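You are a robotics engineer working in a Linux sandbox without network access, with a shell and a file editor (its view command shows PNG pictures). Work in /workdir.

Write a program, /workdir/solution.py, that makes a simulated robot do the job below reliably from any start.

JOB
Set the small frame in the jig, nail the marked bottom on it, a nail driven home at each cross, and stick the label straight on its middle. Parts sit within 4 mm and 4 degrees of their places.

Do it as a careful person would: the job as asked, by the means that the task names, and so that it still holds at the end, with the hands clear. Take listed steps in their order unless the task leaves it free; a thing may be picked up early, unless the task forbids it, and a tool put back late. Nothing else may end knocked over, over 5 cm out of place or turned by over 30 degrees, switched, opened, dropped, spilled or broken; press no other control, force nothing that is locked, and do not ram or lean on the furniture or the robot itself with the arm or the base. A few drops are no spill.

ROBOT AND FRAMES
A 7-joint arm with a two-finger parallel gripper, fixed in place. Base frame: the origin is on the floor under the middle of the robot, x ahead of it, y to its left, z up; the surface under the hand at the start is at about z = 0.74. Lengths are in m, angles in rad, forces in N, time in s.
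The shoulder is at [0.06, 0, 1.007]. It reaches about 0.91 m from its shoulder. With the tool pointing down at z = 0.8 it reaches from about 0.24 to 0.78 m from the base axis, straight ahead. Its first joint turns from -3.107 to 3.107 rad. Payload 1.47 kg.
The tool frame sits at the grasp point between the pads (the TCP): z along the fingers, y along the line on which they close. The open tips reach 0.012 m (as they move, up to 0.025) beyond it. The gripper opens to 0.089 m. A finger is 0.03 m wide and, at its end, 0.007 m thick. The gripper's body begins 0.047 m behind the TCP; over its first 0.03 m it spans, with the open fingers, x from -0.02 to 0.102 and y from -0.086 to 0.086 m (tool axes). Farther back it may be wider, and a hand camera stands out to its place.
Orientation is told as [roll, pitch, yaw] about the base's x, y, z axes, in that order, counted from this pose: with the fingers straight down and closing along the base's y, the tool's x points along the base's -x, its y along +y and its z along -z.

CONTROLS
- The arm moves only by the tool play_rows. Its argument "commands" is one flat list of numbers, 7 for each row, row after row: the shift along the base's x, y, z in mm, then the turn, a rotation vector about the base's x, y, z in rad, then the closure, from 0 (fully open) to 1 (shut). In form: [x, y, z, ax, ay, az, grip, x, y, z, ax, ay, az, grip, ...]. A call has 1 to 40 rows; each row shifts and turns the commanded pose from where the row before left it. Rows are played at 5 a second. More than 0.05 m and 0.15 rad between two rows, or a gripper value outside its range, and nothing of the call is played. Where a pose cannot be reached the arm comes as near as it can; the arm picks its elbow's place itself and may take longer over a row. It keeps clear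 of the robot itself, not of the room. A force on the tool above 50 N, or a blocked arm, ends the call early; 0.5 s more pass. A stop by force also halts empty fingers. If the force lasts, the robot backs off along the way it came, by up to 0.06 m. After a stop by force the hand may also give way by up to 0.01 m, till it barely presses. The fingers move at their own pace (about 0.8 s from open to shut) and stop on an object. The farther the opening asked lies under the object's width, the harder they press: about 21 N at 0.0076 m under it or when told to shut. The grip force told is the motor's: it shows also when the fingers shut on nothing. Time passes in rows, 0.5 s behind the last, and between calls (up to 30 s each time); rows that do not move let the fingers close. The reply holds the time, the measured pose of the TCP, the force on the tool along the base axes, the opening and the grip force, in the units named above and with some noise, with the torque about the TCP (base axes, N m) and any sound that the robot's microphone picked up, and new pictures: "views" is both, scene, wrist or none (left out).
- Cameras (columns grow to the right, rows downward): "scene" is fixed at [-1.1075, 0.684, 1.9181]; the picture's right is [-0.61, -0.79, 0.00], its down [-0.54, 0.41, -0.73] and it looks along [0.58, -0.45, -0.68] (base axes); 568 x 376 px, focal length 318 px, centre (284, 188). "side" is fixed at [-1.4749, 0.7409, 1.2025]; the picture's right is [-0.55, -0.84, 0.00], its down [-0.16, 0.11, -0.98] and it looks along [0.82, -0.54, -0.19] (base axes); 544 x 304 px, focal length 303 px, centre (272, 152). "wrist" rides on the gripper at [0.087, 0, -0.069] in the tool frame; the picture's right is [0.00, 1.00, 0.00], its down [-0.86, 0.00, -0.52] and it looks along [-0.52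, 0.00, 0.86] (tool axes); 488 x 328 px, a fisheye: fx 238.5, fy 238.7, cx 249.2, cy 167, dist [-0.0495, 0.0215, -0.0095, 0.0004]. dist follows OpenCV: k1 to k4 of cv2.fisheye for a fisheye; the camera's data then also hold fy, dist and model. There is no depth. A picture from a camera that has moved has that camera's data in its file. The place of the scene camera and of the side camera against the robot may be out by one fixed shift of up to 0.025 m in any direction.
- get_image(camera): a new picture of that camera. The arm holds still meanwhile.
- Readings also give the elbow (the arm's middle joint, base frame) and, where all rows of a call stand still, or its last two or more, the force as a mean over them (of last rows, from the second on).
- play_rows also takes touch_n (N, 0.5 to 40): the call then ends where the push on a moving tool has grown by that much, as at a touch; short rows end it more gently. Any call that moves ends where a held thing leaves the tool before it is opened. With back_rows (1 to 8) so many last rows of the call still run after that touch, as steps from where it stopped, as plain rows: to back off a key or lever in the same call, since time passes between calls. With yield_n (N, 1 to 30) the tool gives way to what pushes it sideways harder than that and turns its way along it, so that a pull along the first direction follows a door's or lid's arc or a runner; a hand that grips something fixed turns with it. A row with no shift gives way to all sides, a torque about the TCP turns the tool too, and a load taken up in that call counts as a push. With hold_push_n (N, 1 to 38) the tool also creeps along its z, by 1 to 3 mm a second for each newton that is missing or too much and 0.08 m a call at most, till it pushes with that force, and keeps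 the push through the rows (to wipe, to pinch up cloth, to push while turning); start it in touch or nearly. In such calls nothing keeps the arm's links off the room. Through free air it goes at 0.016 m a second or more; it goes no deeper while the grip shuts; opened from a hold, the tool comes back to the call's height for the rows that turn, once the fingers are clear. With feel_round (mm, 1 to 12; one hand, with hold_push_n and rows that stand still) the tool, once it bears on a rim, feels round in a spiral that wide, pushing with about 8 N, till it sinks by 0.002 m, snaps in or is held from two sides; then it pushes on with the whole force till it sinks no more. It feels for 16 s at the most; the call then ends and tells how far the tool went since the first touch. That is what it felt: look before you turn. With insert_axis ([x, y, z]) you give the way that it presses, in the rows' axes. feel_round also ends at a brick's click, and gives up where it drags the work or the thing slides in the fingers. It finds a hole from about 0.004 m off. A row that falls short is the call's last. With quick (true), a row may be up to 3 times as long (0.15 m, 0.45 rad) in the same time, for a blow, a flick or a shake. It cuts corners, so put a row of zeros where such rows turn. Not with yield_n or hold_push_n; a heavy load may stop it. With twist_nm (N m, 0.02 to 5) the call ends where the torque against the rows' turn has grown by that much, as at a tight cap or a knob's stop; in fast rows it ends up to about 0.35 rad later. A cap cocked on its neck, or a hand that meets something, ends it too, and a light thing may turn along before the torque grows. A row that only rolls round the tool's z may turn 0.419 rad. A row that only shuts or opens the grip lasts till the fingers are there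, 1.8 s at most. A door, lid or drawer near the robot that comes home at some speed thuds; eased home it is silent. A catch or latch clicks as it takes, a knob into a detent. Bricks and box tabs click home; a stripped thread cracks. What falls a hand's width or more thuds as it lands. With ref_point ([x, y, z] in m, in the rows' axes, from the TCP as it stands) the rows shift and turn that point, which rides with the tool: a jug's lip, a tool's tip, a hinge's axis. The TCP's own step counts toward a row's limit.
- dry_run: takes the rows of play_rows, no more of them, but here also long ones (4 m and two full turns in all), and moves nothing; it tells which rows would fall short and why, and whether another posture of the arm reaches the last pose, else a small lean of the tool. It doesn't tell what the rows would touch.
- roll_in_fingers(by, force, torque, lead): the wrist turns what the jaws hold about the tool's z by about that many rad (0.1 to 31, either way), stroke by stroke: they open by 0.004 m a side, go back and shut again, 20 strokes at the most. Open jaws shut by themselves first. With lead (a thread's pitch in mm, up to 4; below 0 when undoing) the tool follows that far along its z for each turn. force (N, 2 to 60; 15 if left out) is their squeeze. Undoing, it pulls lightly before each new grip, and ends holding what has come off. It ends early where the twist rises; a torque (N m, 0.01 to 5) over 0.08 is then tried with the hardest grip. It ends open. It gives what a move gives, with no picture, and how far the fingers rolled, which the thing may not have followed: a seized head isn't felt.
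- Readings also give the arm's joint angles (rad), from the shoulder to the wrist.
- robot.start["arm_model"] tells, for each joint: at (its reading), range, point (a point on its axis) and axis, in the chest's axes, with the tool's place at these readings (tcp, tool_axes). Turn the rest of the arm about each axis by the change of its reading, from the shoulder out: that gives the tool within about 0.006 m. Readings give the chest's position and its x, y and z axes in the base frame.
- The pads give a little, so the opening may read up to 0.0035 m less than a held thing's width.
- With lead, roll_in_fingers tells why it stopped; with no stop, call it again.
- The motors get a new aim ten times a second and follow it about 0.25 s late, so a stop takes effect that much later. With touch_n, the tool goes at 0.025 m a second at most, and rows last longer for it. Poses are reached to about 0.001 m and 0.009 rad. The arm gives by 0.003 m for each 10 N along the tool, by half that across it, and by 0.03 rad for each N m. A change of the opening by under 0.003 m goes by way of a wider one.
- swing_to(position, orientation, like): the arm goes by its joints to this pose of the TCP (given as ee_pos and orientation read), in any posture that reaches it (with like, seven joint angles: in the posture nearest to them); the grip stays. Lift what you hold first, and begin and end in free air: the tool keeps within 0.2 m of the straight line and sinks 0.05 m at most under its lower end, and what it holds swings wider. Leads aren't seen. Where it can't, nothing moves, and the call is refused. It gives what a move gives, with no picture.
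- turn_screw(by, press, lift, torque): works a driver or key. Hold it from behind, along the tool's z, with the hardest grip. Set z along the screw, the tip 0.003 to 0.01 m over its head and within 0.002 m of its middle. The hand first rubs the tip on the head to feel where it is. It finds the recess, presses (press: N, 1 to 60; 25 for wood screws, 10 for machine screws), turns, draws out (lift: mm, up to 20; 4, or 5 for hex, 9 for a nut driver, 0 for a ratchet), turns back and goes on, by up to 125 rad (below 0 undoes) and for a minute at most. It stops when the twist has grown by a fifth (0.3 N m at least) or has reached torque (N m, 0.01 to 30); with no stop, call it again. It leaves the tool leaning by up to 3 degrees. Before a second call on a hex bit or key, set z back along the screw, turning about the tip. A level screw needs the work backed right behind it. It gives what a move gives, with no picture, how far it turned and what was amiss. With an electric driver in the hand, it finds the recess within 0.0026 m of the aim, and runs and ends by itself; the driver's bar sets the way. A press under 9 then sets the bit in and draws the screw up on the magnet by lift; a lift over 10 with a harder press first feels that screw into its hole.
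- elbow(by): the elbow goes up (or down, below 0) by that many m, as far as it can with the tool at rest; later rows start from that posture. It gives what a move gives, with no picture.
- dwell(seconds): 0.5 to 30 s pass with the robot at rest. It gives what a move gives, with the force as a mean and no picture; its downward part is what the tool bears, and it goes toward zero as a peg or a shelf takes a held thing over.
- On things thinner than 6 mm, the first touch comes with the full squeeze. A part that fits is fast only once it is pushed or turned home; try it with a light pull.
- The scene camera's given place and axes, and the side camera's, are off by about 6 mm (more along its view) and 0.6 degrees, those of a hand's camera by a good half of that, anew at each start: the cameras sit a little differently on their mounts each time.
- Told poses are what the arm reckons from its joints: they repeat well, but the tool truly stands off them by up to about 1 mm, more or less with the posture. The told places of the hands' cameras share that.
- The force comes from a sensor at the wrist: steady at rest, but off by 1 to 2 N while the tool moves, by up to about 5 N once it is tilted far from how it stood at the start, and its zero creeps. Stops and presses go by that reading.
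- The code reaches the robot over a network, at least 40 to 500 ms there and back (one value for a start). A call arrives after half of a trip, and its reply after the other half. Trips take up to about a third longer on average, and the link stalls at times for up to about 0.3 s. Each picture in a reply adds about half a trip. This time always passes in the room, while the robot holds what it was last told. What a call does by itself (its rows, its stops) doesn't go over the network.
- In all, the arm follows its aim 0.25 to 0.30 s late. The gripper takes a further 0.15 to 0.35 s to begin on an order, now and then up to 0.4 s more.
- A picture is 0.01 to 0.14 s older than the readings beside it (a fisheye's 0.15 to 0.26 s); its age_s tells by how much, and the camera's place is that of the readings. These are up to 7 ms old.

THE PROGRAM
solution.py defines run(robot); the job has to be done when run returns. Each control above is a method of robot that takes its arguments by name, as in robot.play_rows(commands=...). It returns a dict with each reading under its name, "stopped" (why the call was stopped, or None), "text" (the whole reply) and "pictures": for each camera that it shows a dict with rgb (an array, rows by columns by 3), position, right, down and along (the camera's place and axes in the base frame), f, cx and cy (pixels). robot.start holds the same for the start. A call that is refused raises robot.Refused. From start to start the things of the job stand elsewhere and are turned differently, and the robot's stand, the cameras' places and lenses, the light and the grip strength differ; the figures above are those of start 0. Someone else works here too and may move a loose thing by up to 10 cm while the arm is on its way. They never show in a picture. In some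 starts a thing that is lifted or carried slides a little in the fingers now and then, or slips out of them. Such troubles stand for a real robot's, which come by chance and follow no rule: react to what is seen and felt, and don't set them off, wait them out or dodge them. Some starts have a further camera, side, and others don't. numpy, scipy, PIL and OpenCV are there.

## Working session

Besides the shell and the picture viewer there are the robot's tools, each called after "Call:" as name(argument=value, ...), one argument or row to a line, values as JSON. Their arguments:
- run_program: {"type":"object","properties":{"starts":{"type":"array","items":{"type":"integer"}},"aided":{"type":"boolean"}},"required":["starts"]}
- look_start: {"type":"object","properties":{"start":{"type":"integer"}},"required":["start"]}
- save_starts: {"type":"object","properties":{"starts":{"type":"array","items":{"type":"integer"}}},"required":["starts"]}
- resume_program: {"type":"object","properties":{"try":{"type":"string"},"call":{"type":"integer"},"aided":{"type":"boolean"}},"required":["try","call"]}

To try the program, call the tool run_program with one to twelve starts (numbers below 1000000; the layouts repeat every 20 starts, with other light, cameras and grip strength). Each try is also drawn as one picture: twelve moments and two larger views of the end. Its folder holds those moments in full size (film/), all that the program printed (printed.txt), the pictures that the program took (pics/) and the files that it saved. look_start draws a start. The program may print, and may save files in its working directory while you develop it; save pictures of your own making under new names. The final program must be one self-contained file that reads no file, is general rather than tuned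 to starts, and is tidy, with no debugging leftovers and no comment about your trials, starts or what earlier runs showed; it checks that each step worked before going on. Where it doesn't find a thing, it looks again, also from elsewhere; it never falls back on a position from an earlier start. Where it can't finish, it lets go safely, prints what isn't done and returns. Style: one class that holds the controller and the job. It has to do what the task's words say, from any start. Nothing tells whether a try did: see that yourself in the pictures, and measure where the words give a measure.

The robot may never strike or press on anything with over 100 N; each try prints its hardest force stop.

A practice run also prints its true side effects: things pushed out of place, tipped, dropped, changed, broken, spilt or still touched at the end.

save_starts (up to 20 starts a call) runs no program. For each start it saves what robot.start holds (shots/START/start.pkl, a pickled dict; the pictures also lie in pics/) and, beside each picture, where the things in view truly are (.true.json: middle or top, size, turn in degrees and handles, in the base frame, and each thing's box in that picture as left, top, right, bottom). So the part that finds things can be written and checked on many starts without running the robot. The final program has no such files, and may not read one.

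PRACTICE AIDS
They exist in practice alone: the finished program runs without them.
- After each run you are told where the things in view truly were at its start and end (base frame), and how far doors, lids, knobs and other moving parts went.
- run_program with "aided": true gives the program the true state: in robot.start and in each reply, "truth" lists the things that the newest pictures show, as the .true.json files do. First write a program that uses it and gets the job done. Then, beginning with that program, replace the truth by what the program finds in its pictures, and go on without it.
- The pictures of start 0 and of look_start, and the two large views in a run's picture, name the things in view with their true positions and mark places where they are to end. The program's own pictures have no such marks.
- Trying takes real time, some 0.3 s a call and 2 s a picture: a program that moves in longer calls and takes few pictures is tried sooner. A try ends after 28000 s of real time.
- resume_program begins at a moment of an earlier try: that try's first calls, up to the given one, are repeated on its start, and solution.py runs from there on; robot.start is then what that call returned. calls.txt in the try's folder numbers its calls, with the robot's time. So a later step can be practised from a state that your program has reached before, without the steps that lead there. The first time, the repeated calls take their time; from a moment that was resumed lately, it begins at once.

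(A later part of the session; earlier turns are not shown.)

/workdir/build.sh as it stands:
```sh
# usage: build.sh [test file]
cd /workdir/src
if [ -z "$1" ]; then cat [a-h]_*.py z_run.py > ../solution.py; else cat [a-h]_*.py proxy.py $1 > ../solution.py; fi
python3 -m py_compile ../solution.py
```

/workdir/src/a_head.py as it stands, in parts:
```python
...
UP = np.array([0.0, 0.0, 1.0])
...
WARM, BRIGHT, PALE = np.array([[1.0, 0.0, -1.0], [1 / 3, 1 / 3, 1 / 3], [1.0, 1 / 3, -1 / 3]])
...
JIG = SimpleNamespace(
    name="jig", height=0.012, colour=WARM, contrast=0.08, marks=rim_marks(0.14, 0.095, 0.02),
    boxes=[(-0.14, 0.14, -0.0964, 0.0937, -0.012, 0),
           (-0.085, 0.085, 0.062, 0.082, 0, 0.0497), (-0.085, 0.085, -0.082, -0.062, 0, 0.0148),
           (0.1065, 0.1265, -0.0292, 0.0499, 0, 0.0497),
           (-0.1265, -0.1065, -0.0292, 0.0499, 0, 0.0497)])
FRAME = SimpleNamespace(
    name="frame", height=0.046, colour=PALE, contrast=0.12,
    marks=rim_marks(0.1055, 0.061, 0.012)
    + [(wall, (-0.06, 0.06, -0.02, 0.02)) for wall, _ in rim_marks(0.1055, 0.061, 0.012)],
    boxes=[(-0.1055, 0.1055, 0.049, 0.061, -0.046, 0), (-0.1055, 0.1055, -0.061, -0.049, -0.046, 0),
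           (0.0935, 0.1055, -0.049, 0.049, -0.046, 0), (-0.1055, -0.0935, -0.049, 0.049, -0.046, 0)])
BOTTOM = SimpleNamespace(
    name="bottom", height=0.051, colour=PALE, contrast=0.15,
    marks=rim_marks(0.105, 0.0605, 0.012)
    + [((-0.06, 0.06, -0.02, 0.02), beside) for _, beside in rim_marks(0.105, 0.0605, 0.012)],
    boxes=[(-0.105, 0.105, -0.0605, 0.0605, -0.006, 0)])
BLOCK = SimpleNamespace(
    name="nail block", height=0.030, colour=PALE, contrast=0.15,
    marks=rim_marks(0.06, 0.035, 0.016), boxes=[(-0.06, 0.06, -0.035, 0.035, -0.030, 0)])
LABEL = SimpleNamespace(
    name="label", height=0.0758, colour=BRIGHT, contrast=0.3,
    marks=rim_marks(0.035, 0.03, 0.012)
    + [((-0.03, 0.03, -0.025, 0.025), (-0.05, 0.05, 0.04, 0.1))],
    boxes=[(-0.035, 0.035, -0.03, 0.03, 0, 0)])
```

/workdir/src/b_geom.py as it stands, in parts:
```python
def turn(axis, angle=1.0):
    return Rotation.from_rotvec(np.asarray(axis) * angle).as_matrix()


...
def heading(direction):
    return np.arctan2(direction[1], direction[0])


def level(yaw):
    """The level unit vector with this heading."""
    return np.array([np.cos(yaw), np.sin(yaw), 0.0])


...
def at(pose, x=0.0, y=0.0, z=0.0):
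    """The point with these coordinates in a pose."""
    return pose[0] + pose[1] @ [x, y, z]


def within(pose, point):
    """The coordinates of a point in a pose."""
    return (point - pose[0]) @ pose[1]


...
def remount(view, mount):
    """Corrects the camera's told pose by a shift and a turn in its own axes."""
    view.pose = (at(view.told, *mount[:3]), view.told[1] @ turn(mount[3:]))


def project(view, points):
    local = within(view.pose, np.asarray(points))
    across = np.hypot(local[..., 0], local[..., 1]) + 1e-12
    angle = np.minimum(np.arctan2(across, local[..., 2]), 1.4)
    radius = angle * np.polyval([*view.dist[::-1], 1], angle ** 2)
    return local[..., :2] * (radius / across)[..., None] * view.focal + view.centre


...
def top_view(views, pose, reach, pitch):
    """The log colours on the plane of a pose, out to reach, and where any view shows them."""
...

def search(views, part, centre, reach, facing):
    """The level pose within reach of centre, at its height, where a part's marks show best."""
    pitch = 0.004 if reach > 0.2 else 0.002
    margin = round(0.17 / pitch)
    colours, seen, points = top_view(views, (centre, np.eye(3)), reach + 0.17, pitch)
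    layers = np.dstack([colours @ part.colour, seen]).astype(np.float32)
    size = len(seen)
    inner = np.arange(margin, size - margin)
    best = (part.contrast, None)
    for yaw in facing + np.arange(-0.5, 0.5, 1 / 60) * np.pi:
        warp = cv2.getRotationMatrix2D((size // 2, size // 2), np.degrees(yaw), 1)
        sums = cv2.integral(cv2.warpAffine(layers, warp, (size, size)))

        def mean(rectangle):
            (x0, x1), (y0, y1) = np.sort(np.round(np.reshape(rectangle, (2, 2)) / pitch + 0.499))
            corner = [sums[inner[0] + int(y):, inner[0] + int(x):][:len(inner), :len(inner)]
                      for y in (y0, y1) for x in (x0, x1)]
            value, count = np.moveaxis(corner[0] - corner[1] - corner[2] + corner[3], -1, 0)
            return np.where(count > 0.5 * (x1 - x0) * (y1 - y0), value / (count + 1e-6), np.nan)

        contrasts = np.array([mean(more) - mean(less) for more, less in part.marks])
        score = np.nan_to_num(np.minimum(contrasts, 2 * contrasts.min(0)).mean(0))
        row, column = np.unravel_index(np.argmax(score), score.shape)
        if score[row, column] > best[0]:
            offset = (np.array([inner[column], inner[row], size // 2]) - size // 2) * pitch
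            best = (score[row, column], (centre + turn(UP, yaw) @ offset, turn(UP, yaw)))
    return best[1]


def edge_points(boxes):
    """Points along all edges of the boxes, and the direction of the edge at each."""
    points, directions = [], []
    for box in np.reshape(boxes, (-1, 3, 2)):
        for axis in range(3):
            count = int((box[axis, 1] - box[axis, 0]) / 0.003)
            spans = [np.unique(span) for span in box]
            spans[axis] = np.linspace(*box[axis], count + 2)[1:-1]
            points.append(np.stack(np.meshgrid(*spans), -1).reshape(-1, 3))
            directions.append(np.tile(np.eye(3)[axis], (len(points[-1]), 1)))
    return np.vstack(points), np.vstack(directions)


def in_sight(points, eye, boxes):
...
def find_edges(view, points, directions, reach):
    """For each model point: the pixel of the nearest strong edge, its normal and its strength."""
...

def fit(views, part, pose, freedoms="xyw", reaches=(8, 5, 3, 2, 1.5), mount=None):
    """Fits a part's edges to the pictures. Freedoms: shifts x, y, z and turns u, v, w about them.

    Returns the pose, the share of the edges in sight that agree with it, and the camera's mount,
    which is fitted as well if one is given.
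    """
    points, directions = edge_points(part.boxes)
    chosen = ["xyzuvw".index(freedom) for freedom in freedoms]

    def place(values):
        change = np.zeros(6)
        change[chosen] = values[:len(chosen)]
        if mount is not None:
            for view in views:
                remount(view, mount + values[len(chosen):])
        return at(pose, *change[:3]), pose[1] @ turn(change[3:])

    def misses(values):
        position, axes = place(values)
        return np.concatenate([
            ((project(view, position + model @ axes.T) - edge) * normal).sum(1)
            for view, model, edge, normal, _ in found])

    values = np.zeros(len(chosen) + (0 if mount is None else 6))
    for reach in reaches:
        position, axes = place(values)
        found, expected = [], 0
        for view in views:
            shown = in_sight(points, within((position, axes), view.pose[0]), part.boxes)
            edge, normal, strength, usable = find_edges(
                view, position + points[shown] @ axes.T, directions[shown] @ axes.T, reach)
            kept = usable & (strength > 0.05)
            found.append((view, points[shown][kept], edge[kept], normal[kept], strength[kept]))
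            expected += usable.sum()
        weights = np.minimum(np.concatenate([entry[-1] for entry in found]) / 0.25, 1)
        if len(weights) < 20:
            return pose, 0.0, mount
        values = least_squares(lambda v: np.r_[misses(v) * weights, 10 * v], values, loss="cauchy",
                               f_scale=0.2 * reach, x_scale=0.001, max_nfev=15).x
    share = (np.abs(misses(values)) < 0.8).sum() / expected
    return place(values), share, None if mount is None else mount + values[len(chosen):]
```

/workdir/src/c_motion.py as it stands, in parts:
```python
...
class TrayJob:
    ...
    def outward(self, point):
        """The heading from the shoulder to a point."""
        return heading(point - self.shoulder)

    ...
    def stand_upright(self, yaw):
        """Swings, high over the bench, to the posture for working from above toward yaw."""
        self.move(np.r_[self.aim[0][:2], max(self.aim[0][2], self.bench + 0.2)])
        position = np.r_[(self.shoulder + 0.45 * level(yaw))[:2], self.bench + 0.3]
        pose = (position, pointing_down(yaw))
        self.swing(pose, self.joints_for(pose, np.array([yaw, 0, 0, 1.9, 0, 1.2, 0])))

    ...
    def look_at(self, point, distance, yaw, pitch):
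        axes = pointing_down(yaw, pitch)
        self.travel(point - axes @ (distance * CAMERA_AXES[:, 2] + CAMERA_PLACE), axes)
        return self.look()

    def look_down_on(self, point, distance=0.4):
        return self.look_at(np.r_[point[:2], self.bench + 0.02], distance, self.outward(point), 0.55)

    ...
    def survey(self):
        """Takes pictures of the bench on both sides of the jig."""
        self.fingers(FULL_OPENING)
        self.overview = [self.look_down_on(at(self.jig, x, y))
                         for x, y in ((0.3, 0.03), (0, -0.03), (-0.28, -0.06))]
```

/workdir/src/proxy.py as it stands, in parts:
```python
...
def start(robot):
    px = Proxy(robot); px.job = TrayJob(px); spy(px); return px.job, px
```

View /tmp/a.png

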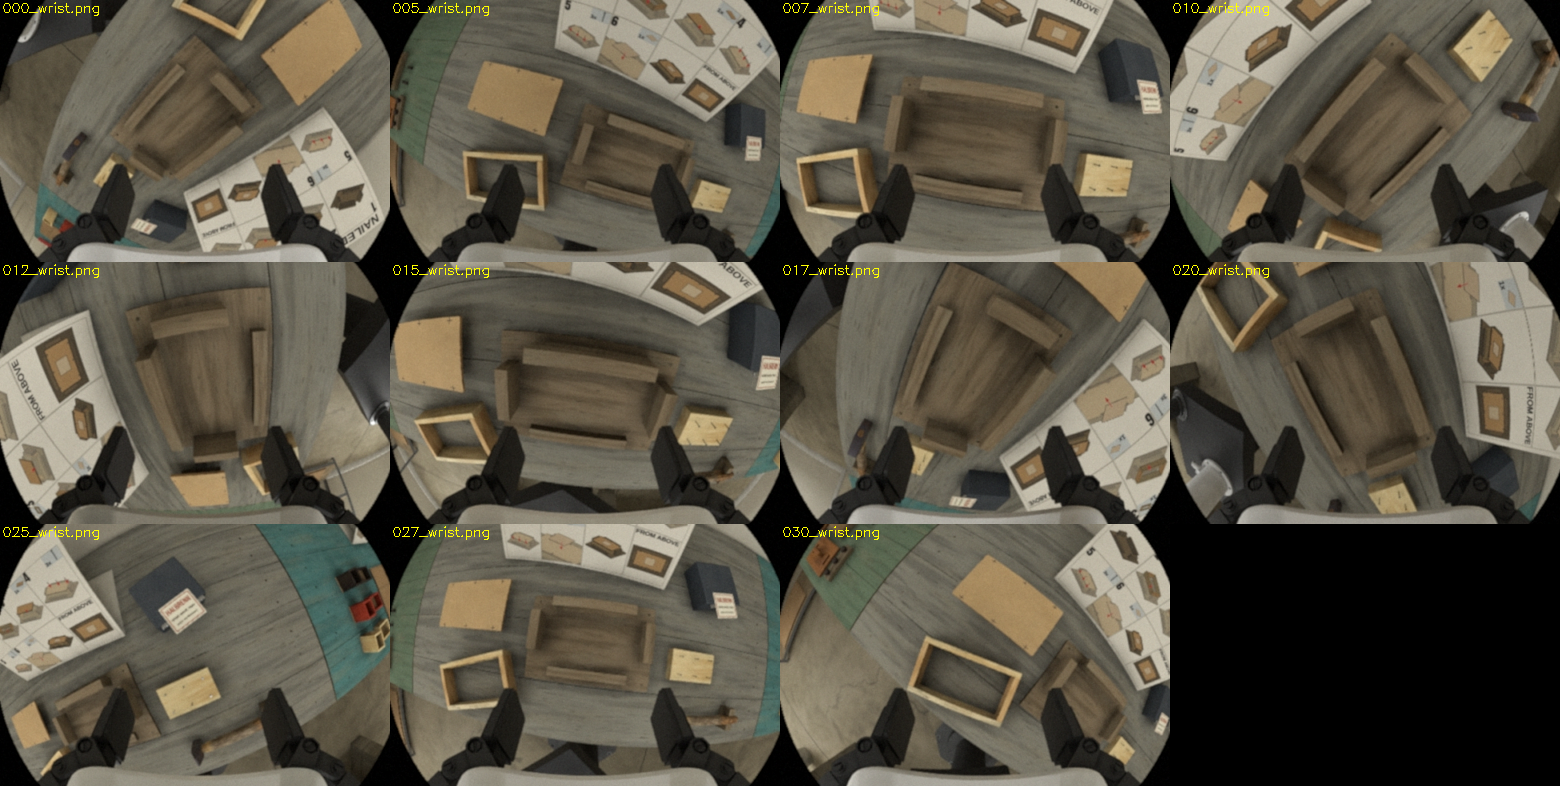

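```bash
cd /workdir; cat > src/t_collect.py <<'EOF'
def run(robot):
    job, px = start(robot)
    ahead = job.outward(job.aim[0])
    job.stand_upright(ahead)
    views = []
    for yaw in ahead + np.array([0, 0.5, -0.5]):
        centre = np.r_[(job.shoulder + 0.55 * level(yaw))[:2], job.bench + JIG.height]
        views.append(job.look_down_on(centre))
    tr = {t['name']: t for t in robot.start['truth']}
    for t in robot.get_image(camera='scene')['truth']: tr[t['name']] = t
    b = tr['marked bottom']; R = turn(UP, np.radians(b['yaw']))
    job.jig = (np.r_[b['centre'][:2], 0.752] + R @ [0.2995, -0.0603, 0], R)
    away = heading(R[:, 1])
    close = [job.look_at(at(job.jig, x, 0, 0.02), 0.27, away + side, pitch)
             for x, side, pitch in ((0, 0, 0.6), (0.1, -1.0, 0.3), (0, -1.9, -0.1), (0, 0, 0.1), (0, 1.9, -0.1), (-0.1, 1.0, 0.3))]
    job.survey()
    pickle.dump(dict(first=views, close=close, over=job.overview, truth=tr, jig=job.jig), open('views.pkl', 'wb'))
EOF
bash build.sh t_collect.py
```

```text
(no output)
```

Call:
run_program(
  starts=[2,3,4,5,6,7,8,9,10,11,12,13],
  aided=true,
)

```text
start 2: the program ran to its end; ended at 44 s after 29 calls; force stops 0; side effects: none; picture: runs/053_start2/film.png
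truly, at the start (base frame, m): small frame middle [0.076, 0.488, 0.763], turned 152.0 degrees; marked bottom middle [0.19, 0.642, 0.788], turned -45.0 degrees; paper label middle [0.666, 0.262, 0.816], turned -32.0 degrees; leaflet middle [0.528, 0.607, 0.873], turned -52.0 degrees; peen hammer middle [0.471, 0.063, 0.788], turned -45.0 degrees
truly, at the end (base frame, m): small frame middle [0.076, 0.488, 0.763], turned 152.0 degrees; marked bottom middle [0.19, 0.642, 0.788], turned -45.0 degrees; paper label middle [0.666, 0.262, 0.816], turned -32.0 degrees

start 3: the program ran to its end; ended at 50 s after 29 calls; force stops 0; side effects: none; picture: runs/053_start3/film.png
truly, at the start (base frame, m): small frame middle [0.139, 0.549, 0.763], turned 133.0 degrees; marked bottom middle [0.26, 0.642, 0.788], turned -45.0 degrees; paper label middle [0.736, 0.224, 0.816], turned -37.0 degrees
truly, at the end (base frame, m): small frame middle [0.139, 0.549, 0.763], turned 133.0 degrees; marked bottom middle [0.26, 0.642, 0.788], turned -45.0 degrees; paper label middle [0.736, 0.224, 0.816], turned -37.0 degrees

start 4: the program ran to its end; ended at 51 s after 29 calls; force stops 0; side effects: none; picture: runs/053_start4/film.png
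truly, at the start (base frame, m): small frame middle [0.164, 0.59, 0.763], turned -37.0 degrees; marked bottom middle [0.296, 0.677, 0.788], turned -45.0 degrees; paper label middle [0.731, 0.302, 0.816], turned -61.0 degrees; peen hammer middle [0.577, 0.099, 0.788], turned -45.0 degrees
truly, at the end (base frame, m): small frame middle [0.164, 0.59, 0.763], turned -37.0 degrees; marked bottom middle [0.296, 0.677, 0.788], turned -45.0 degrees; paper label middle [0.731, 0.302, 0.816], turned -61.0 degrees

start 5: the program ran to its end; ended at 55 s after 29 calls; force stops 0; side effects: none; picture: runs/053_start5/film.png
truly, at the start (base frame, m): small frame middle [0.042, 0.583, 0.763], turned 126.0 degrees; marked bottom middle [0.19, 0.713, 0.788], turned -45.0 degrees; paper label middle [0.673, 0.287, 0.816], turned -31.0 degrees; peen hammer middle [0.471, 0.134, 0.788], turned -45.0 degrees
truly, at the end (base frame, m): small frame middle [0.042, 0.583, 0.763], turned 126.0 degrees; marked bottom middle [0.19, 0.713, 0.788], turned -45.0 degrees; paper label middle [0.673, 0.287, 0.816], turned -31.0 degrees

start 6: the program ran to its end; ended at 48 s after 29 calls; force stops 0; side effects: none; picture: runs/053_start6/film.png
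truly, at the start (base frame, m): small frame middle [0.12, 0.494, 0.763], turned -46.0 degrees; marked bottom middle [0.225, 0.607, 0.788], turned -45.0 degrees; paper label middle [0.693, 0.254, 0.816], turned -40.0 degrees; peen hammer middle [0.506, 0.028, 0.788], turned -45.0 degrees; label feeder middle [0.727, 0.294, 0.777], turned -40.0 degrees
truly, at the end (base frame, m): small frame middle [0.12, 0.494, 0.763], turned -46.0 degrees; marked bottom middle [0.225, 0.607, 0.788], turned -45.0 degrees; paper label middle [0.693, 0.254, 0.816], turned -40.0 degrees

start 7: the program ran to its end; ended at 55 s after 29 calls; force stops 0; side effects: none; picture: runs/053_start7/film.png
truly, at the start (base frame, m): small frame middle [0.088, 0.655, 0.763], turned 138.0 degrees; marked bottom middle [0.26, 0.713, 0.788], turned -45.0 degrees; paper label middle [0.698, 0.315, 0.816], turned -78.0 degrees
truly, at the end (base frame, m): small frame middle [0.088, 0.655, 0.763], turned 138.0 degrees; marked bottom middle [0.26, 0.713, 0.788], turned -45.0 degrees; paper label middle [0.698, 0.315, 0.816], turned -78.0 degrees

start 8: the program ran to its end; ended at 49 s after 29 calls; force stops 0; side effects: none; picture: runs/053_start8/film.png
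truly, at the start (base frame, m): small frame middle [0.408, 0.472, 0.763], turned -72.0 degrees; marked bottom middle [0.588, 0.42, 0.788], turned -90.0 degrees; paper label middle [0.6, -0.155, 0.816], turned -101.0 degrees; peen hammer middle [0.378, -0.188, 0.788], turned -90.0 degrees; label feeder middle [0.652, -0.165, 0.777], turned -101.0 degrees
truly, at the end (base frame, m): small frame middle [0.408, 0.472, 0.763], turned -72.0 degrees; marked bottom middle [0.588, 0.42, 0.788], turned -90.0 degrees; paper label middle [0.6, -0.155, 0.816], turned -101.0 degrees; leaflet middle [0.806, 0.239, 0.873], turned -86.0 degrees

start 9: the program ran to its end; ended at 47 s after 29 calls; force stops 0; side effects: none; picture: runs/053_start9/film.png
truly, at the start (base frame, m): small frame middle [0.357, 0.413, 0.763], turned 80.0 degrees; marked bottom middle [0.538, 0.37, 0.788], turned -90.0 degrees; paper label middle [0.542, -0.237, 0.816], turned -76.0 degrees; leaflet middle [0.753, 0.108, 0.873], turned -95.0 degrees; label feeder middle [0.593, -0.224, 0.777], turned -76.0 degrees; peen hammer middle [0.328, -0.238, 0.788], turned -90.0 degrees
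truly, at the end (base frame, m): small frame middle [0.357, 0.413, 0.763], turned 80.0 degrees; marked bottom middle [0.538, 0.37, 0.788], turned -90.0 degrees; paper label middle [0.542, -0.237, 0.816], turned -76.0 degrees

start 10: the program ran to its end; ended at 50 s after 29 calls; force stops 0; side effects: none; picture: runs/053_start10/film.png
truly, at the start (base frame, m): small frame middle [0.067, 0.519, 0.763], turned -46.0 degrees; marked bottom middle [0.19, 0.642, 0.788], turned -45.0 degrees; paper label middle [0.668, 0.294, 0.816], turned -50.0 degrees; leaflet middle [0.563, 0.608, 0.873], turned -46.0 degrees; peen hammer middle [0.471, 0.063, 0.788], turned -45.0 degrees
truly, at the end (base frame, m): small frame middle [0.067, 0.519, 0.763], turned -46.0 degrees; marked bottom middle [0.19, 0.642, 0.788], turned -45.0 degrees; paper label middle [0.668, 0.294, 0.816], turned -50.0 degrees

start 11: the program ran to its end; ended at 49 s after 29 calls; force stops 0; side effects: none; picture: runs/053_start11/film.png
truly, at the start (base frame, m): small frame middle [0.352, 0.428, 0.763], turned 68.0 degrees; marked bottom middle [0.538, 0.42, 0.788], turned -90.0 degrees; paper label middle [0.599, -0.175, 0.816], turned -117.0 degrees; peen hammer middle [0.328, -0.188, 0.788], turned -90.0 degrees; label feeder middle [0.646, -0.199, 0.777], turned -117.0 degrees
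truly, at the end (base frame, m): small frame middle [0.352, 0.428, 0.763], turned 68.0 degrees; marked bottom middle [0.538, 0.42, 0.788], turned -90.0 degrees; paper label middle [0.599, -0.175, 0.816], turned -117.0 degrees; leaflet middle [0.741, 0.219, 0.873], turned -85.0 degrees

start 12: the program ran to its end; ended at 47 s after 29 calls; force stops 0; side effects: none; picture: runs/053_start12/film.png
truly, at the start (base frame, m): small frame middle [0.187, 0.601, 0.763], turned 165.0 degrees; marked bottom middle [0.296, 0.748, 0.788], turned -45.0 degrees; paper label middle [0.751, 0.422, 0.816], turned -72.0 degrees
truly, at the end (base frame, m): small frame middle [0.187, 0.601, 0.763], turned 165.0 degrees; marked bottom middle [0.296, 0.748, 0.788], turned -45.0 degrees; paper label middle [0.751, 0.422, 0.816], turned -72.0 degrees; leaflet middle [0.567, 0.747, 0.873], turned -50.0 degrees

start 13: the program ran to its end; ended at 48 s after 29 calls; force stops 0; side effects: none; picture: runs/053_start13/film.png
truly, at the start (base frame, m): small frame middle [0.034, 0.695, 0.763], turned 149.0 degrees; marked bottom middle [0.225, 0.748, 0.788], turned -45.0 degrees; paper label middle [0.673, 0.339, 0.816], turned -54.0 degrees
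truly, at the end (base frame, m): small frame middle [0.034, 0.695, 0.763], turned 149.0 degrees; marked bottom middle [0.225, 0.748, 0.788], turned -45.0 degrees; paper label middle [0.673, 0.339, 0.816], turned -54.0 degrees
```

```bash
cd /workdir; python3 - <<'EOF'
import re
s=open('src/b_geom.py').read()
i=s.index('def fit(views')
s=s[:i]+'''def fit_together(views, parts, poses, freedoms, reaches, mount=None):
    """Fits the parts' edges to the pictures. Freedoms: shifts x, y, z and turns u, v, w about them.

    Returns the poses, for each the share of its edges in sight that agree with the pictures, and
    the camera's mount, which is fitted as well if one is given.
    """
    models = [edge_points(part.boxes) for part in parts]
    chosen = ["xyzuvw".index(freedom) for freedom in freedoms]
    count = len(chosen) * len(parts)

    def place(values):
        changes = np.zeros((len(parts), 6))
        changes[:, chosen] = values[:count].reshape(len(parts), -1)
        for view in views if mount is not None else ():
            remount(view, mount + values[count:])
        return [(at(pose, *change[:3]), pose[1] @ turn(change[3:]))
                for pose, change in zip(poses, changes)]

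    def misses(values):
        placed = place(values)
        return np.concatenate([
            ((project(view, placed[k][0] + points @ placed[k][1].T) - edge) * normal).sum(1)
            for k, view, points, edge, normal, _ in found])

    values = np.zeros(count + (0 if mount is None else 6))
    for reach in reaches:
        found, expected = [], np.zeros(len(parts))
        for k, ((position, axes), (points, directions)) in enumerate(zip(place(values), models)):
            for view in views:
                shown = in_sight(points, within((position, axes), view.pose[0]), parts[k].boxes)
                if not shown.any():
                    continue
                edge, normal, strength, usable = find_edges(
                    view, position + points[shown] @ axes.T, directions[shown] @ axes.T, reach)
                kept = usable & (strength > 0.05)
                found.append((k, view, points[shown][kept], edge[kept], normal[kept], strength[kept]))
                expected[k] += usable.sum()
        weights = np.minimum(np.concatenate([entry[-1] for entry in found]) / 0.25, 1)
        if len(weights) < 20:
            return poses, np.zeros(len(parts)), mount
        values = least_squares(lambda v: np.r_[misses(v) * weights, 10 * v], values, loss="cauchy",
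                               f_scale=0.2 * reach, x_scale=0.001, max_nfev=15).x
    owners = np.concatenate([np.full(len(entry[-1]), entry[0]) for entry in found])
    agreeing = np.bincount(owners, np.abs(misses(values)) < 0.8, len(parts))
    return place(values), agreeing / np.maximum(expected, 1), None if mount is None else mount + values[count:]


def fit(views, part, pose, freedoms="xyw", reaches=(8, 5, 3, 2, 1.5)):
    poses, shares, _ = fit_together(views, [part], [pose], freedoms, reaches)
    return poses[0], shares[0]
'''
open('src/b_geom.py','w').write(s)
EOF
cat > dev/off.py <<'EOF'
import sys, pickle, glob, time
import numpy as np
G={}
exec(open('/workdir/src/a_head.py').read()+open('/workdir/src/b_geom.py').read(), globals())
np.set_printoptions(precision=1, suppress=True, linewidth=170)
def load(n, run='053'):
    return pickle.load(open(f'/workdir/runs/{run}_start{n}/views.pkl','rb'))
def err(pose, c, yaw):
    d=(pose[0]-c)*1e3; dy=(np.degrees(heading(pose[1][:,0]))-yaw+90)%180-90
    return f"({d[0]:5.1f},{d[1]:5.1f},{d[2]:4.1f}|{dy:4.1f})"
def top(t): return np.array([*t['centre'][:2], t['foot_top_z'][1]])
EOF
cat > /tmp/t.py <<'EOF'
exec(open('/workdir/dev/off.py').read())
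for n in range(2,14):
    d=load(n); J=d['jig']; jy=np.degrees(heading(J[1][:,0]))
    tv=top_view(d['over'],(J[0],J[1]),0.5,0.004)
    out=f"{n} "
    c=np.r_[d['first'][0].pose[0][:2],0.752]
    ahead=heading(c-[0.06,0,0])
    for col in (WARM, WARM-0.25*BRIGHT, WARM-0.5*BRIGHT):
        JIG.colour=col
        p=search(d['first'],JIG,c,0.45,ahead-np.pi/2)
        out+=' '+(err(p,J[0],jy) if p else 'None')
    def m(x0,x1,y0,y1):
        s=tv[0][int(125+y0/0.004):int(125+y1/0.004),int(125+x0/0.004):int(125+x1/0.004)].reshape(-1,3).mean(0); return f"w{s@WARM:.2f} b{s@BRIGHT:.2f}"
    print(out,'| jig',m(-.09,.09,-.05,.05),'bench',m(-.1,.1,-.14,-.11),'board',m(-.36,-.26,.03,.09))
EOF
python3 /tmp/t.py
```

```text
2  (  2.6,  0.3, 0.0| 0.5) (  2.6,  0.3, 0.0| 0.5) (  2.6,  0.3, 0.0| 0.5) | jig w0.36 b4.42 bench w0.15 b4.73 board w0.51 b4.98
3  (  5.9, -3.6, 0.0|-0.2) (  0.2,  2.1, 0.0|-0.2) (  0.2,  2.1, 0.0|-0.2) | jig w0.39 b4.55 bench w0.17 b4.83 board w0.54 b4.92
4  (  1.0, -2.4, 0.0| 0.7) ( -1.7, -5.2, 0.0| 0.7) ( -4.5, -8.1, 0.0| 0.7) | jig w0.57 b4.51 bench w0.38 b4.75 board w0.72 b4.97
5  (584.6,-649.3, 0.0|-79.2) (584.6,-649.3, 0.0|-79.2) (599.4,-642.4, 0.0|-64.2) | jig w0.40 b4.64 bench w0.19 b4.91 board w0.54 b5.09
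6  (554.6,-630.1, 0.0|-68.4) (578.5,-657.1, 0.0|-38.4) (580.2,-656.4, 0.0|-35.4) | jig w0.43 b4.68 bench w0.22 b4.97 board w0.57 b5.13
7  ( -1.4,  3.4, 0.0|-0.5) ( -4.3,  0.6, 0.0|-0.5) ( -4.3,  0.6, 0.0|-0.5) | jig w0.38 b4.60 bench w0.17 b4.90 board w0.53 b5.00
8  (-11.4,-924.2, 0.0|42.8) (-22.1,-900.0, 0.0|54.8) (-25.4,-900.9, 0.0|57.8) | jig w0.49 b4.45 bench w0.30 b4.72 board w0.68 b4.94
9  ( -0.7, -5.0, 0.0| 0.8) ( -0.7, -5.0, 0.0| 0.8) (  7.3, -4.9, 0.0| 0.8) | jig w0.40 b4.52 bench w0.19 b4.82 board w0.55 b5.03
10  (  1.4, -3.3, 0.0| 1.4) (  4.2, -0.4, 0.0| 1.4) (  4.2, -0.4, 0.0| 1.4) | jig w0.39 b4.47 bench w0.17 b4.77 board w0.53 b4.97
11  (-40.7,-867.8, 0.0|-82.0) (-20.3,-869.0, 0.0|-82.0) (-20.3,-869.0, 0.0|-82.0) | jig w0.42 b4.47 bench w0.21 b4.76 board w0.57 b4.98
12  (  4.9,  1.9, 0.0|-1.2) (  2.0, -0.9, 0.0|-1.2) ( -3.7, -0.8, 0.0|-1.2) | jig w0.32 b4.47 bench w0.11 b4.73 board w0.47 b4.93
13  (  0.4, -8.4, 0.0|-1.1) (  0.4, -8.4, 0.0|-1.1) ( -5.4,-14.0, 0.0|-1.1) | jig w0.42 b4.39 bench w0.21 b4.61 board w0.58 b4.86
```

```bash
cd /workdir; python3 - <<'EOF'
s=open('src/b_geom.py').read()
i=s.index('def search(views'); j=s.index('def edge_points')
s=s[:i]+'''def candidates(views, part, centre, reach, facing):
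    """The level poses within reach of centre, at its height, where a part's marks show best."""
    pitch = 0.004 if reach > 0.2 else 0.002
    margin = round(0.17 / pitch)
    colours, seen, _ = top_view(views, (centre, np.eye(3)), reach + 0.17, pitch)
    layers = np.dstack([colours @ part.colour, seen]).astype(np.float32)
    size = len(seen)
    inner = size - 2 * margin
    steps = (np.arange(inner) - inner // 2) * pitch
    near = np.hypot(*np.meshgrid(steps, steps)) < reach
    peaks = []
    for yaw in facing + np.arange(-0.5, 0.5, 1 / 60) * np.pi:
        warp = cv2.getRotationMatrix2D((size // 2, size // 2), np.degrees(yaw), 1)
        sums = cv2.integral(cv2.warpAffine(layers, warp, (size, size)))

        def mean(rectangle):
            xs, ys = margin + np.sort(np.floor(np.reshape(rectangle, (2, 2)) / pitch + 1)).astype(int)
            corner = [sums[y:y + inner, x:x + inner] for y in ys for x in xs]
            value, count = np.moveaxis(corner[0] - corner[1] - corner[2] + corner[3], -1, 0)
            return np.where(count > 0.5 * np.ptp(xs) * np.ptp(ys), value / (count + 1e-6), np.nan)

        contrasts = np.array([mean(more) - mean(less) for more, less in part.marks])
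        score = near * np.nan_to_num(np.minimum(contrasts, 2 * contrasts.min(0)).mean(0))
        highest = (score > part.contrast) & (score == cv2.dilate(score, np.ones((15, 15))))
        peaks += [(score[row, column], centre + turn(UP, yaw) @ [steps[column], steps[row], 0], yaw)
                  for row, column in np.argwhere(highest)]
    poses = []
    for _, position, yaw in sorted(peaks, key=lambda peak: -peak[0]):
        if len(poses) < 4 and all(np.linalg.norm(position - pose[0]) > 0.05 for pose in poses):
            poses.append((position, turn(UP, yaw)))
    return poses


'''+s[j:]+'''

def search(views, part, centre, reach, facing, freedoms="xyw", least=0.45):
    """The pose of a part near centre, if at least that share of its edges bears it out."""
    fits = [fit(views, part, pose, freedoms) for pose in candidates(views, part, centre, reach, facing)]
    pose, share = max(fits, key=lambda found: found[1], default=(None, 0))
    return pose if share >= least else None
'''
open('src/b_geom.py','w').write(s)
EOF
cat > /tmp/t.py <<'EOF'
exec(open('/workdir/dev/off.py').read())
for n in range(2,14):
    d=load(n); J=d['jig']; jy=np.degrees(heading(J[1][:,0]))
    c=np.r_[d['first'][0].pose[0][:2],0.752]
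    ahead=heading(c-[0.06,0,0]); t=time.time()
    out=f"{n} "
    for p in candidates(d['first'],JIG,c,0.45,ahead-np.pi/2):
        sh=[fit([v],JIG,p,'xyzw') for v in d['first']]
        q,s=fit(d['first'],JIG,p,'xyzw')
        out+=f" {err(q,J[0],jy)} {s:.2f} "+'/'.join(f"{x[1]:.2f}" for x in sh)
    print(out, f"{time.time()-t:.1f}s")
EOF
python3 /tmp/t.py
```

```text
2  (  0.2,  2.8,-5.3| 0.3) 0.74 0.72/0.85/0.80 0.6s
3  (  0.8, -0.2, 6.1|-0.1) 0.83 0.90/0.93/0.77 (-223.8,211.0, 3.8|-84.7) 0.22 0.23/0.27/0.28 1.0s
4  ( -2.2, -2.8, 5.9|-0.1) 0.81 0.92/0.83/0.91 (-238.8,217.0, 6.1|-86.8) 0.28 0.32/0.25/0.00 1.0s
5  (596.4,-644.3, 3.8|-82.1) 0.40 0.44/0.82/0.42 (  4.1,  1.6,-5.3| 0.1) 0.80 0.85/0.77/0.00 (616.2,-600.3,-1.3|-59.4) 0.31 0.39/0.00/0.33 (545.1,-624.4, 5.9|-56.4) 0.26 0.29/0.30/0.22 1.7s
6  (  3.7, -1.8,-0.1|-0.0) 0.83 0.92/0.91/0.00 0.6s
7  ( -1.7,  2.6,-6.0| 0.2) 0.62 0.77/0.91/0.86 (-202.3,257.7,-1.0|68.5) 0.23 0.19/0.24/0.24 1.0s
8  (-20.5,-823.5,11.4|59.9) 0.29 0.35/0.23/0.31 (-47.9,-870.8, 0.7|43.0) 0.34 0.38/0.00/0.38 ( 71.6,-854.9,17.8|34.8) 0.29 0.36/0.25/0.37 1.4s
9  ( -1.0, -1.6, 6.3|-0.1) 0.86 0.83/0.88/0.00 0.6s
10  (  1.2, -2.3, 4.2| 0.1) 0.68 0.68/0.88/0.93 0.6s
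11  (-15.3,-821.8, 2.5|55.5) 0.27 0.32/0.00/0.27 (-50.7,-839.3, 2.8|-39.7) 0.33 0.37/0.19/0.31 1.0s
12  (  1.3,  1.4,-2.6|-0.4) 0.77 0.84/0.00/0.78 (-189.2,241.1,12.5|-78.4) 0.26 0.24/0.34/0.29 (-110.4,331.0,-5.6|-89.7) 0.21 0.23/0.39/0.21 1.3s
13  (  0.4, -9.8,-1.7|-0.3) 0.66 0.78/0.00/0.83 (-213.8,246.8,-5.0|69.4) 0.16 0.16/0.27/0.17 0.9s
```

```bash
cd /workdir; cat > /tmp/t.py <<'EOF'
exec(open('/workdir/dev/off.py').read())
ims=[]
for n in (8,11,13):
    d=load(n); J=d['jig']
    print(n,J[0]*1e3,[v.pose[0]*1e3 for v in d['first']])
    tv=top_view(d['first'],(np.array([0.5,0,0.752]),np.eye(3)),0.9,0.004)
    ims.append((np.exp(tv[0])-12)*tv[1][...,None])
cv2.imwrite('/tmp/a.png',np.hstack(ims)[::-1,:,::-1].clip(0,255).astype(np.uint8))
EOF
python3 /tmp/t.py; python3 - <<'EOF'
import pickle,numpy as np
for n in range(20):
    s=pickle.load(open(f'/workdir/shots/{n}/start.pkl','rb')); print(n,np.round(s['ee_pos'],2),np.round(s['orientation'],2),end='; ')
EOF
```

```text
8 [527.7 120.5 752. ] [array([ 522.2, -291.6, 1160.3]), array([ 606.1,  -34.8, 1159.9]), array([ 325. , -478.6, 1159.4])]
11 [477.7 120.5 752. ] [array([ 529.2, -282. , 1159.7]), array([ 607. ,  -23. , 1159.4]), array([ 336.4, -472.5, 1159.9])]
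13 [394.1 493.6 752. ] [array([  42.1,  545.8, 1159.4]), array([-217.5,  471.1, 1159.6]), array([ 307.2,  487.2, 1159.4])]
0 [0.41 0.22 1.05] [0. 0. 0.]; 1 [0.4  0.24 1.06] [0. 0. 0.]; 2 [0.27 0.42 1.01] [ 0. -0.  0.]; 3 [0.1  0.38 1.01] [0. 0. 0.]; 4 [0.39 0.25 1.08] [0. 0. 0.]; 5 [0.45 0.07 1.09] [-0.  0.  0.]; 6 [0.46 0.05 1.02] [0. 0. 0.]; 7 [0.19 0.38 1.08] [ 0. -0.  0.]; 8 [ 0.4  -0.22  1.1 ] [0. 0. 0.]; 9 [0.53 0.01 1.03] [0. 0. 0.]; 10 [0.24 0.44 1.02] [-0.  0. -0.]; 11 [ 0.41 -0.21  1.04] [ 0.  0. -0.]; 12 [0.1  0.48 1.07] [0. 0. 0.]; 13 [0.05 0.46 1.03] [0. 0. 0.]; 14 [0.43 0.   1.05] [ 0. -0.  0.]; 15 [ 0.47 -0.13  1.03] [-0.  0.  0.]; 16 [0.4  0.09 1.09] [0. 0. 0.]; 17 [0.09 0.45 1.05] [0. 0. 0.]; 18 [0.45 0.   1.05] [0. 0. 0.]; 19 [0.26 0.43 1.07] [0. 0. 0.]; 
```

View /tmp/a.png

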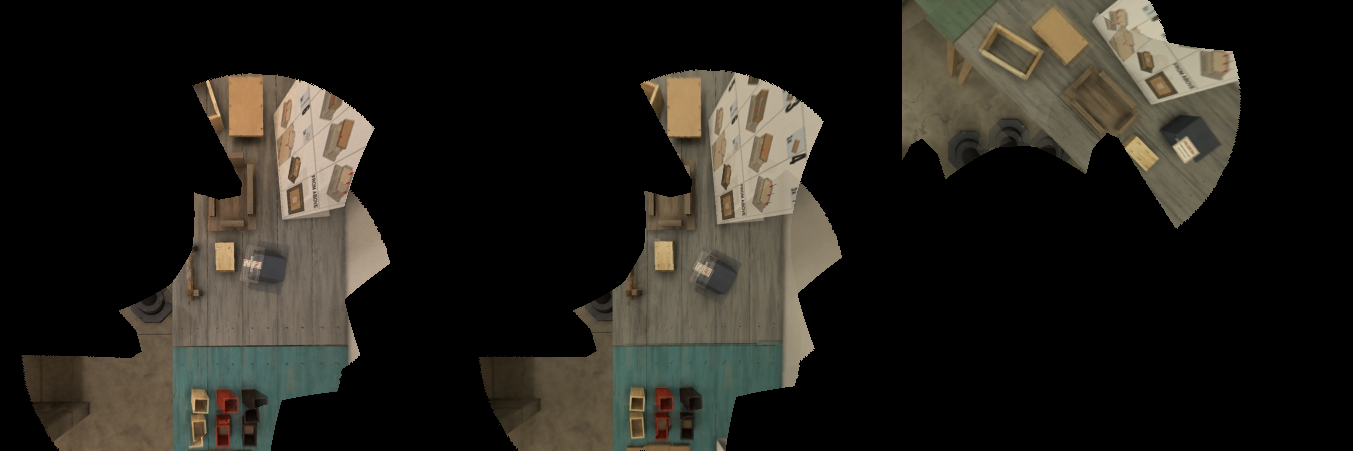

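```bash
cd /workdir; cat > /tmp/t.py <<'EOF'
exec(open('/workdir/dev/off.py').read())
for n in range(2,14):
    d=load(n); J=d['jig']; jy=np.degrees(heading(J[1][:,0])); tr=d['truth']; t=time.time()
    V=d['close']+d['over']
    p=search(d['close'][:1],JIG,J[0]+[0.01,0.01,0],0.06,np.radians(jy),'xyzw')
    (p,),s,m=fit_together(V,[JIG],[p],'xyzw',(8,6,4,3,2,1.5),np.zeros(6))
    out=f"{n} J{err(p,J[0],jy)} {s[0]:.2f} m{m*1e3}"
    bench=p[0][2]-0.012
    parts=[FRAME,BOTTOM,BLOCK]
    ps=[search(d['over'],q,np.r_[p[0][:2],bench+q.height],0.5,heading(p[1][:,0])) for q in parts]
    ps,s,m2=fit_together(V,[JIG]+parts,[p]+ps,'xyzw',(3,2,1.5),m)
    print(out, f"{time.time()-t:.1f}s")
    L=search(d['over'],LABEL,np.r_[p[0][:2],bench+LABEL.height],0.5,heading(p[1][:,0]))
    print(f"   J{err(ps[0],J[0],jy)} {s*100} m{m2*1e3}",*[err(q,top(tr[k]),tr[k]['yaw']) for q,k in ((ps[1],'small frame'),(ps[2],'marked bottom'),(L,'paper label'))])
EOF
python3 /tmp/t.py
```

```text
2 J( -0.5,  0.4,-0.0| 0.0) 0.78 m[ 1.6  1.  -5.  -3.5 -2.1  4.7] 5.0s
   J( -0.5,  0.4,-0.2| 0.0) [78.5 90.2 91.  87. ] m[ 1.8  0.4 -4.7 -5.3 -2.9  4.7] ( -0.5,  0.3,-0.8| 0.4) ( -0.9,  0.6,-0.4| 0.0) ( -1.7,  0.5,-0.2| 0.3)
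3 J(  0.5, -0.2, 0.0| 0.0) 0.85 m[ 0.7  0.1  5.1 -1.  -3.2 -2.4] 4.3s
   J(  0.5, -0.2,-0.1| 0.0) [84.7 91.8 91.4 93.2] m[ 0.7  0.   5.2 -0.9 -3.2 -2. ] ( -0.7, -0.3,-0.9|-0.2) ( -0.2,  0.0,-0.7| 0.0) ( -0.8,  0.3,-0.2|-0.2)
4 J(  0.2,  0.2,-0.0|-0.0) 0.84 m[-1.  -3.2  4.1  0.6 -0.1 -0.6] 4.3s
   J(  0.2,  0.2,-0.1|-0.1) [84.5 87.2 91.8 90.8] m[-0.8 -3.4  4.2  0.1 -0.7  0. ] (  0.3, -0.1,-1.0|-0.1) ( -0.1,  0.6,-0.6|-0.1) ( -0.5,  0.2,-0.2|-0.4)
5 J(  0.1,  0.0,-0.6|-0.0) 0.81 m[-1.1  3.  -1.4 -3.  -1.7  0.4] 4.6s
   J(  0.1,  0.0,-0.7|-0.0) [80.7 93.3 91.  86.9] m[-1.2  2.8 -1.1 -3.7 -1.5  0.4] ( -0.7,  0.9,-1.6|-0.3) ( -0.2,  0.5,-1.0|-0.0) ( -1.1, -0.1,-0.8| 0.4)
6 J(  0.8, -1.0,-0.0| 0.0) 0.83 m[-2.  -0.3  1.6 -5.8 -1.1  0. ] 4.3s
   J(  0.8, -1.0,-0.2| 0.0) [83.2 89.6 92.7 92.2] m[-1.8 -0.4  1.8 -6.4 -1.9 -0.2] (  0.4, -0.4,-1.3| 0.2) (  0.2, -0.7,-0.8|-0.0) ( -1.4, -1.1,-0.2|-0.4)
7 J(  0.9, -0.5, 0.4| 0.0) 0.83 m[ 4.   0.3 -6.5 -1.3  1.6 -2. ] 3.9s
   J(  0.9, -0.5, 0.4|-0.0) [83.1 92.9 92.2 92.7] m[ 4.   0.3 -6.5 -1.1  1.6 -1.2] ( -0.1, -0.1,-0.7|-0.0) (  0.2,  0.2,-0.4|-0.0) ( -0.0,  0.1, 0.2|-0.2)
8 J( -1.7, -0.9,-1.4| 0.2) 0.81 m[-1.3  3.7 10.7  6.9  0.2  6.8] 5.6s
   J( -1.7, -0.9,-1.4| 0.1) [81.3 89.2 76.4 84.9] m[-0.2  3.5 10.7  6.1 -3.2  6.8] ( -3.1, -0.8,-3.2|-0.2) ( -2.4,  0.8,-3.4| 0.1) ( -1.7,  0.9,-1.6| 0.6)
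9 J(  0.1, -0.2,-0.1| 0.0) 0.85 m[-1.4 -0.7  3.6  3.3  0.5  0.6] 4.2s
   J(  0.1, -0.2,-0.1| 0.0) [84.8 94.4 92.5 92.1] m[-1.1 -0.7  3.7  3.3 -0.6  0.6] ( -0.5,  0.3,-1.2|-0.1) ( -0.1,  0.8,-1.1| 0.0) ( -0.8,  0.6,-0.3| 0.3)
10 J( -0.7, -1.1,-0.9| 0.1) 0.84 m[-2.7  2.1  4.1  3.9 -0.8  0.7] 4.1s
   J( -0.7, -1.1,-1.1|-0.0) [83.6 93.6 90.9 92.6] m[-2.5  1.7  4.3  2.9 -1.5  1.9] ( -0.5, -1.0,-1.7| 0.1) ( -1.1, -0.5,-1.9|-0.1) ( -1.7, -0.5,-1.1| 0.2)
11 J(  0.5, -0.7, 0.9|-0.1) 0.84 m[ 0.5  3.9 -0.4  5.7  7.8  5.1] 4.9s
   J(  0.5, -0.6, 1.1|-0.1) [83.7 95.1 87.8 86. ] m[ 0.8  4.3 -0.7  6.9  6.8  4.5] (  0.5,  0.6,-0.3| 0.1) (  1.0,  0.1, 0.5|-0.1) ( -0.4,  1.2, 0.7|-0.7)
12 J(  0.2,  0.6,-0.2| 0.0) 0.83 m[ 0.3  3.1 -2.3  4.5 -0.2 -3.3] 4.2s
   J(  0.2,  0.6,-0.1|-0.0) [83.3 90.7 92.2 89.1] m[ 0.7  2.9 -2.4  3.9 -1.5 -3. ] ( -0.1,  0.5,-0.7|-0.1) ( -0.2,  1.1,-0.2|-0.1) ( -0.8, -0.2,-0.4|-0.3)
13 J(  0.7, -0.4,-0.5|-0.0) 0.81 m[ 0.1 -3.  -2.8  9.9 -0.8 -5.2] 4.0s
   J(  0.6, -0.4,-0.6|-0.1) [81.2 89.9 90.8 90.1] m[ 0.4 -3.2 -2.6  9.2 -1.9 -4.8] (  0.4, -0.1,-1.2| 0.2) (  0.5, -0.0,-0.9|-0.1) ( -1.3, -0.4,-0.7| 0.2)
```

```bash
cd /workdir; python3 - <<'EOF'
s=open('src/b_geom.py').read()
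i=s.index('def fit_together(views'); j=s.index('def search(views')
s=s[:i]+'''def fit(views, part, pose, freedoms="xyw", reaches=(8, 5, 3, 2, 1.5), mount=None):
    """Fits a part's edges to the pictures. Freedoms: shifts x, y, z and turns u, v, w about them.

    Returns the pose, the share of the edges in sight that agree with it, and the camera's mount,
    which is fitted as well if one is given.
    """
    points, directions = edge_points(part.boxes)
    chosen = ["xyzuvw".index(freedom) for freedom in freedoms]

    def place(values):
        change = np.zeros(6)
        change[chosen] = values[:len(chosen)]
        if mount is not None:
            for view in views:
                remount(view, mount + values[len(chosen):])
        return at(pose, *change[:3]), pose[1] @ turn(change[3:])

    def misses(values):
        position, axes = place(values)
        return np.concatenate([
            ((project(view, position + model @ axes.T) - edge) * normal).sum(1)
            for view, model, edge, normal, _ in found])

    values = np.zeros(len(chosen) + (0 if mount is None else 6))
    for reach in reaches:
        position, axes = place(values)
        found, expected = [], 0
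        for view in views:
            edge, normal, strength, usable = find_edges(
                view, position + points @ axes.T, directions @ axes.T, reach)
            usable &= in_sight(points, within((position, axes), view.pose[0]), part.boxes)
            kept = usable & (strength > 0.05)
            found.append((view, points[kept], edge[kept], normal[kept], strength[kept]))
            expected += usable.sum()
        weights = np.minimum(np.concatenate([entry[-1] for entry in found]) / 0.25, 1)
        if len(weights) < 20:
            return pose, 0.0, mount
        values = least_squares(lambda v: np.r_[misses(v) * weights, 10 * v], values, loss="cauchy",
                               f_scale=0.2 * reach, x_scale=0.001, max_nfev=15).x
    share = (np.abs(misses(values)) < 0.8).sum() / expected
    return place(values), share, None if mount is None else mount + values[len(chosen):]


'''+s[j:].replace('pose, share = max(fits, key=lambda found: found[1], default=(None, 0))','pose, share, _ = max(fits, key=lambda found: found[1], default=(None, 0, None))')
open('src/b_geom.py','w').write(s)
EOF
cat dev/seat.py; cat dev/lab.py dev/labtest2.py | cut -c1-220
```

```text
def seat(b):
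    F=W(-0.0062,-0.1642,0); fa=np.radians(-62); fv=rz(fa)[:,1]
    R=down(fa); p=F-0.054*fv
    b.swing(p+Z*0.95,R,b.natural(p+Z*0.95,R))
    b.grip=0.6
    for k in range(3):
        b.go(p+Z*0.83,R); t=[t for t in b.pic('f0')['truth'] if 'frame' in t['name']][0]
        F=np.array(t['centre'])*[1,1,0]; fa=np.radians(t['yaw']); fv=rz(fa)[:,1]; R=down(fa); p=F-0.054*fv
        if np.linalg.norm((p-b.p)[:2])<0.002: break
    b.go(p+Z*0.83,R)
    b.go(p+Z*0.791,R,step=0.02)
    b.fingers(1.0,1,'shut'); assert b.last['gripper_width']>0.008
    b.go(p+Z*0.87,R,step=0.02)
    R=down(a); b.go(Jg(0,-0.061,0.87),R); b.go(Jg(0,-0.061,0.86),R); b.fingers(1,3,'over'); b.truth('frame')
    b.go(Jg(0,-0.061,0.826),R,step=0.005,touch_n=4,show='down'); b.truth('frame')
    p0=b.p.copy()
    for d in (u,-u):
        b.go(p0+d*0.006,R,step=0.0005,touch_n=2,show='side'); b.fingers(1,3,'rest'); b.truth('frame'); b.go(p0,R)
    b.go(p0+v*0.015,R,step=0.001,touch_n=4,show='far'); b.fingers(1,3,'rest'); b.truth('frame')
    b.go(b.p-v*0.001,R)
    b.go(b.p-Z*0.03,R,step=0.002,touch_n=5,show='down'); b.fingers(1,3,'rest'); b.truth('frame')
    b.fingers(0.7,1,'open'); b.go(b.p+Z*0.12); b.truth('frame')
    def RB(t): return side(a+np.pi/2,t)
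    R=RB(0.3); p=W(0,-0.11,0.90)
    q,e=b.arm.ik(p,R,[1.7,0.9,0,1.6,-2,1.07,1.0])
    b.swing(p,R,q); b.grip=gw(0.017)
    edge=W(0,-0.0603,0.788)
    def tcp(R,lift=0): return edge+Z*lift+v*0.010-R[:,2]*0.015
    b.go(tcp(R)-0.035*v,R,show='before')
    b.go(tcp(R),R,step=0.005,touch_n=3,show='in'); b.truth('bottom')
    R=RB(0.13); b.go(tcp(R,0.019),R,step=0.003,show='lift'); b.truth('bottom')
    b.fingers(1,3,'shut'); b.truth('bottom')
    b.go(b.p+Z*0.05,R,step=0.01); b.fingers(1,3,'up'); b.truth('bottom')
    b.go(Jg(0,-0.09,b.p[2]),R,step=0.03); b.fingers(1,3,'over'); b.truth('bottom')
    b.go(Jg(0,-0.09,0.825),R,step=0.01); b.fingers(1,3,'over')
    b.go(Jg(0,-0.09,0.80),R,step=0.002,touch_n=1.5,show='down'); b.fingers(1,3,'rest'); b.truth('bottom')
    b.fingers(gw(0.017),1,'open'); b.truth('bottom')
    R=RB(0.15); b.go(Jg(0,-0.09,0.803),R,step=0.003,show='low'); b.truth('bottom')
    b.go(Jg(0,-0.125,0.803),R,step=0.01,show='out'); b.truth('bottom')
    b.fingers(1,1); b.go(Jg(0,-0.075,0.803),R,step=0.003,touch_n=6,show='push'); b.fingers(1,3,'rest'); b.truth('bottom'); b.truth('frame')
    b.go(b.p-v*0.02); b.go(b.p+Z*0.1)
    p=Jg(0,0,0.95); R=down(a+np.pi/2); b.swing(p,R,b.natural(p,R)); b.fingers(0,1)
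def lab(b,tag):
    t=[t for t in b.last.get('truth',[]) if 'paper label' in t['name']]
    r=b.last; MM=r["moment"]; F=np.array(r.get('mean force',r['force'])); d=np.array(r['ee_pos'])-Lc; s=''
    if t:
        t=t[0]; e=np.array(t['centre'])-Lc; s=f"L({e@lu*1e3:.1f},{e@lv*1e3:.1f},{e[2]*1e3:.0f}) yaw{t['yaw']} tilt{t['tilt']} z{t['foot_top_z']}"
    for t in b.last.get('truth',[]):
        if 'feeder' in t['name']: e=np.array(t['centre'])-Lc; s+=f" Fd({e@lu*1e3:.0f},{e@lv*1e3:.0f}) t{t['tilt']}"
    log(tag,f"T({d@lu*1e3:.1f},{d@lv*1e3:.1f},{d[2]*1e3:.1f}) F({F@lu:.1f},{F@lv:.1f},{F[2]:.1f}) M{np.array(MM)@lu:.2f} w{r['gripper_width']*1e3:.1f}",(r['stopped'] or '')[:60],r.get('heard',''),s)
Lc=np.array([0.655,0.373,0.816]); la=np.radians(-27); lv=rz(la)[:,1]; lu=rz(la)[:,0]
Lc=np.array([0.323,0.493,0.804]); la=np.radians(-46.5); lv=rz(la)[:,1]; lu=rz(la)[:,0]
def run(robot):
    b=B(robot,None); b.brief=lambda *a:None; b.grip=1
    def rest(tag,n=4): b.play([[0,0,0,0,0,0,b.grip]]*n,views='wrist'); lab(b,f'{tag} t{b.last["time_s"]}')
    T=1.15; R=side(la+np.pi/2,T,-1); d=0.0105
    E=Lc+lv*0.030
    def pose(ph,up=0): return E-0.04*(lv*np.cos(ph)-Z*np.sin(ph))+Z*up-R[:,2]*(0.0232+d)
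    b.go(pose(T,0.006),R,step=0.01); rest('above',10)
    for ph in (1.15,0.9,0.6,0.3,0.1):
        b.go(pose(ph),R,step=0.003); rest(f'ph{ph}')
    b.go(pose(0,-0.004),R,step=0.001,touch_n=3); rest('touch',10)
    b.fingers(gw(0.006),3); rest('open6')
    b.fingers(gw(0.010),3); rest('open10')
    p=b.p.copy()
    for s in (0.004,0.008,0.012,0.02,0.04):
        b.go(p-R[:,2]*s,R,step=0.002); rest(f'back{s}')
    rest('wait',30)
```

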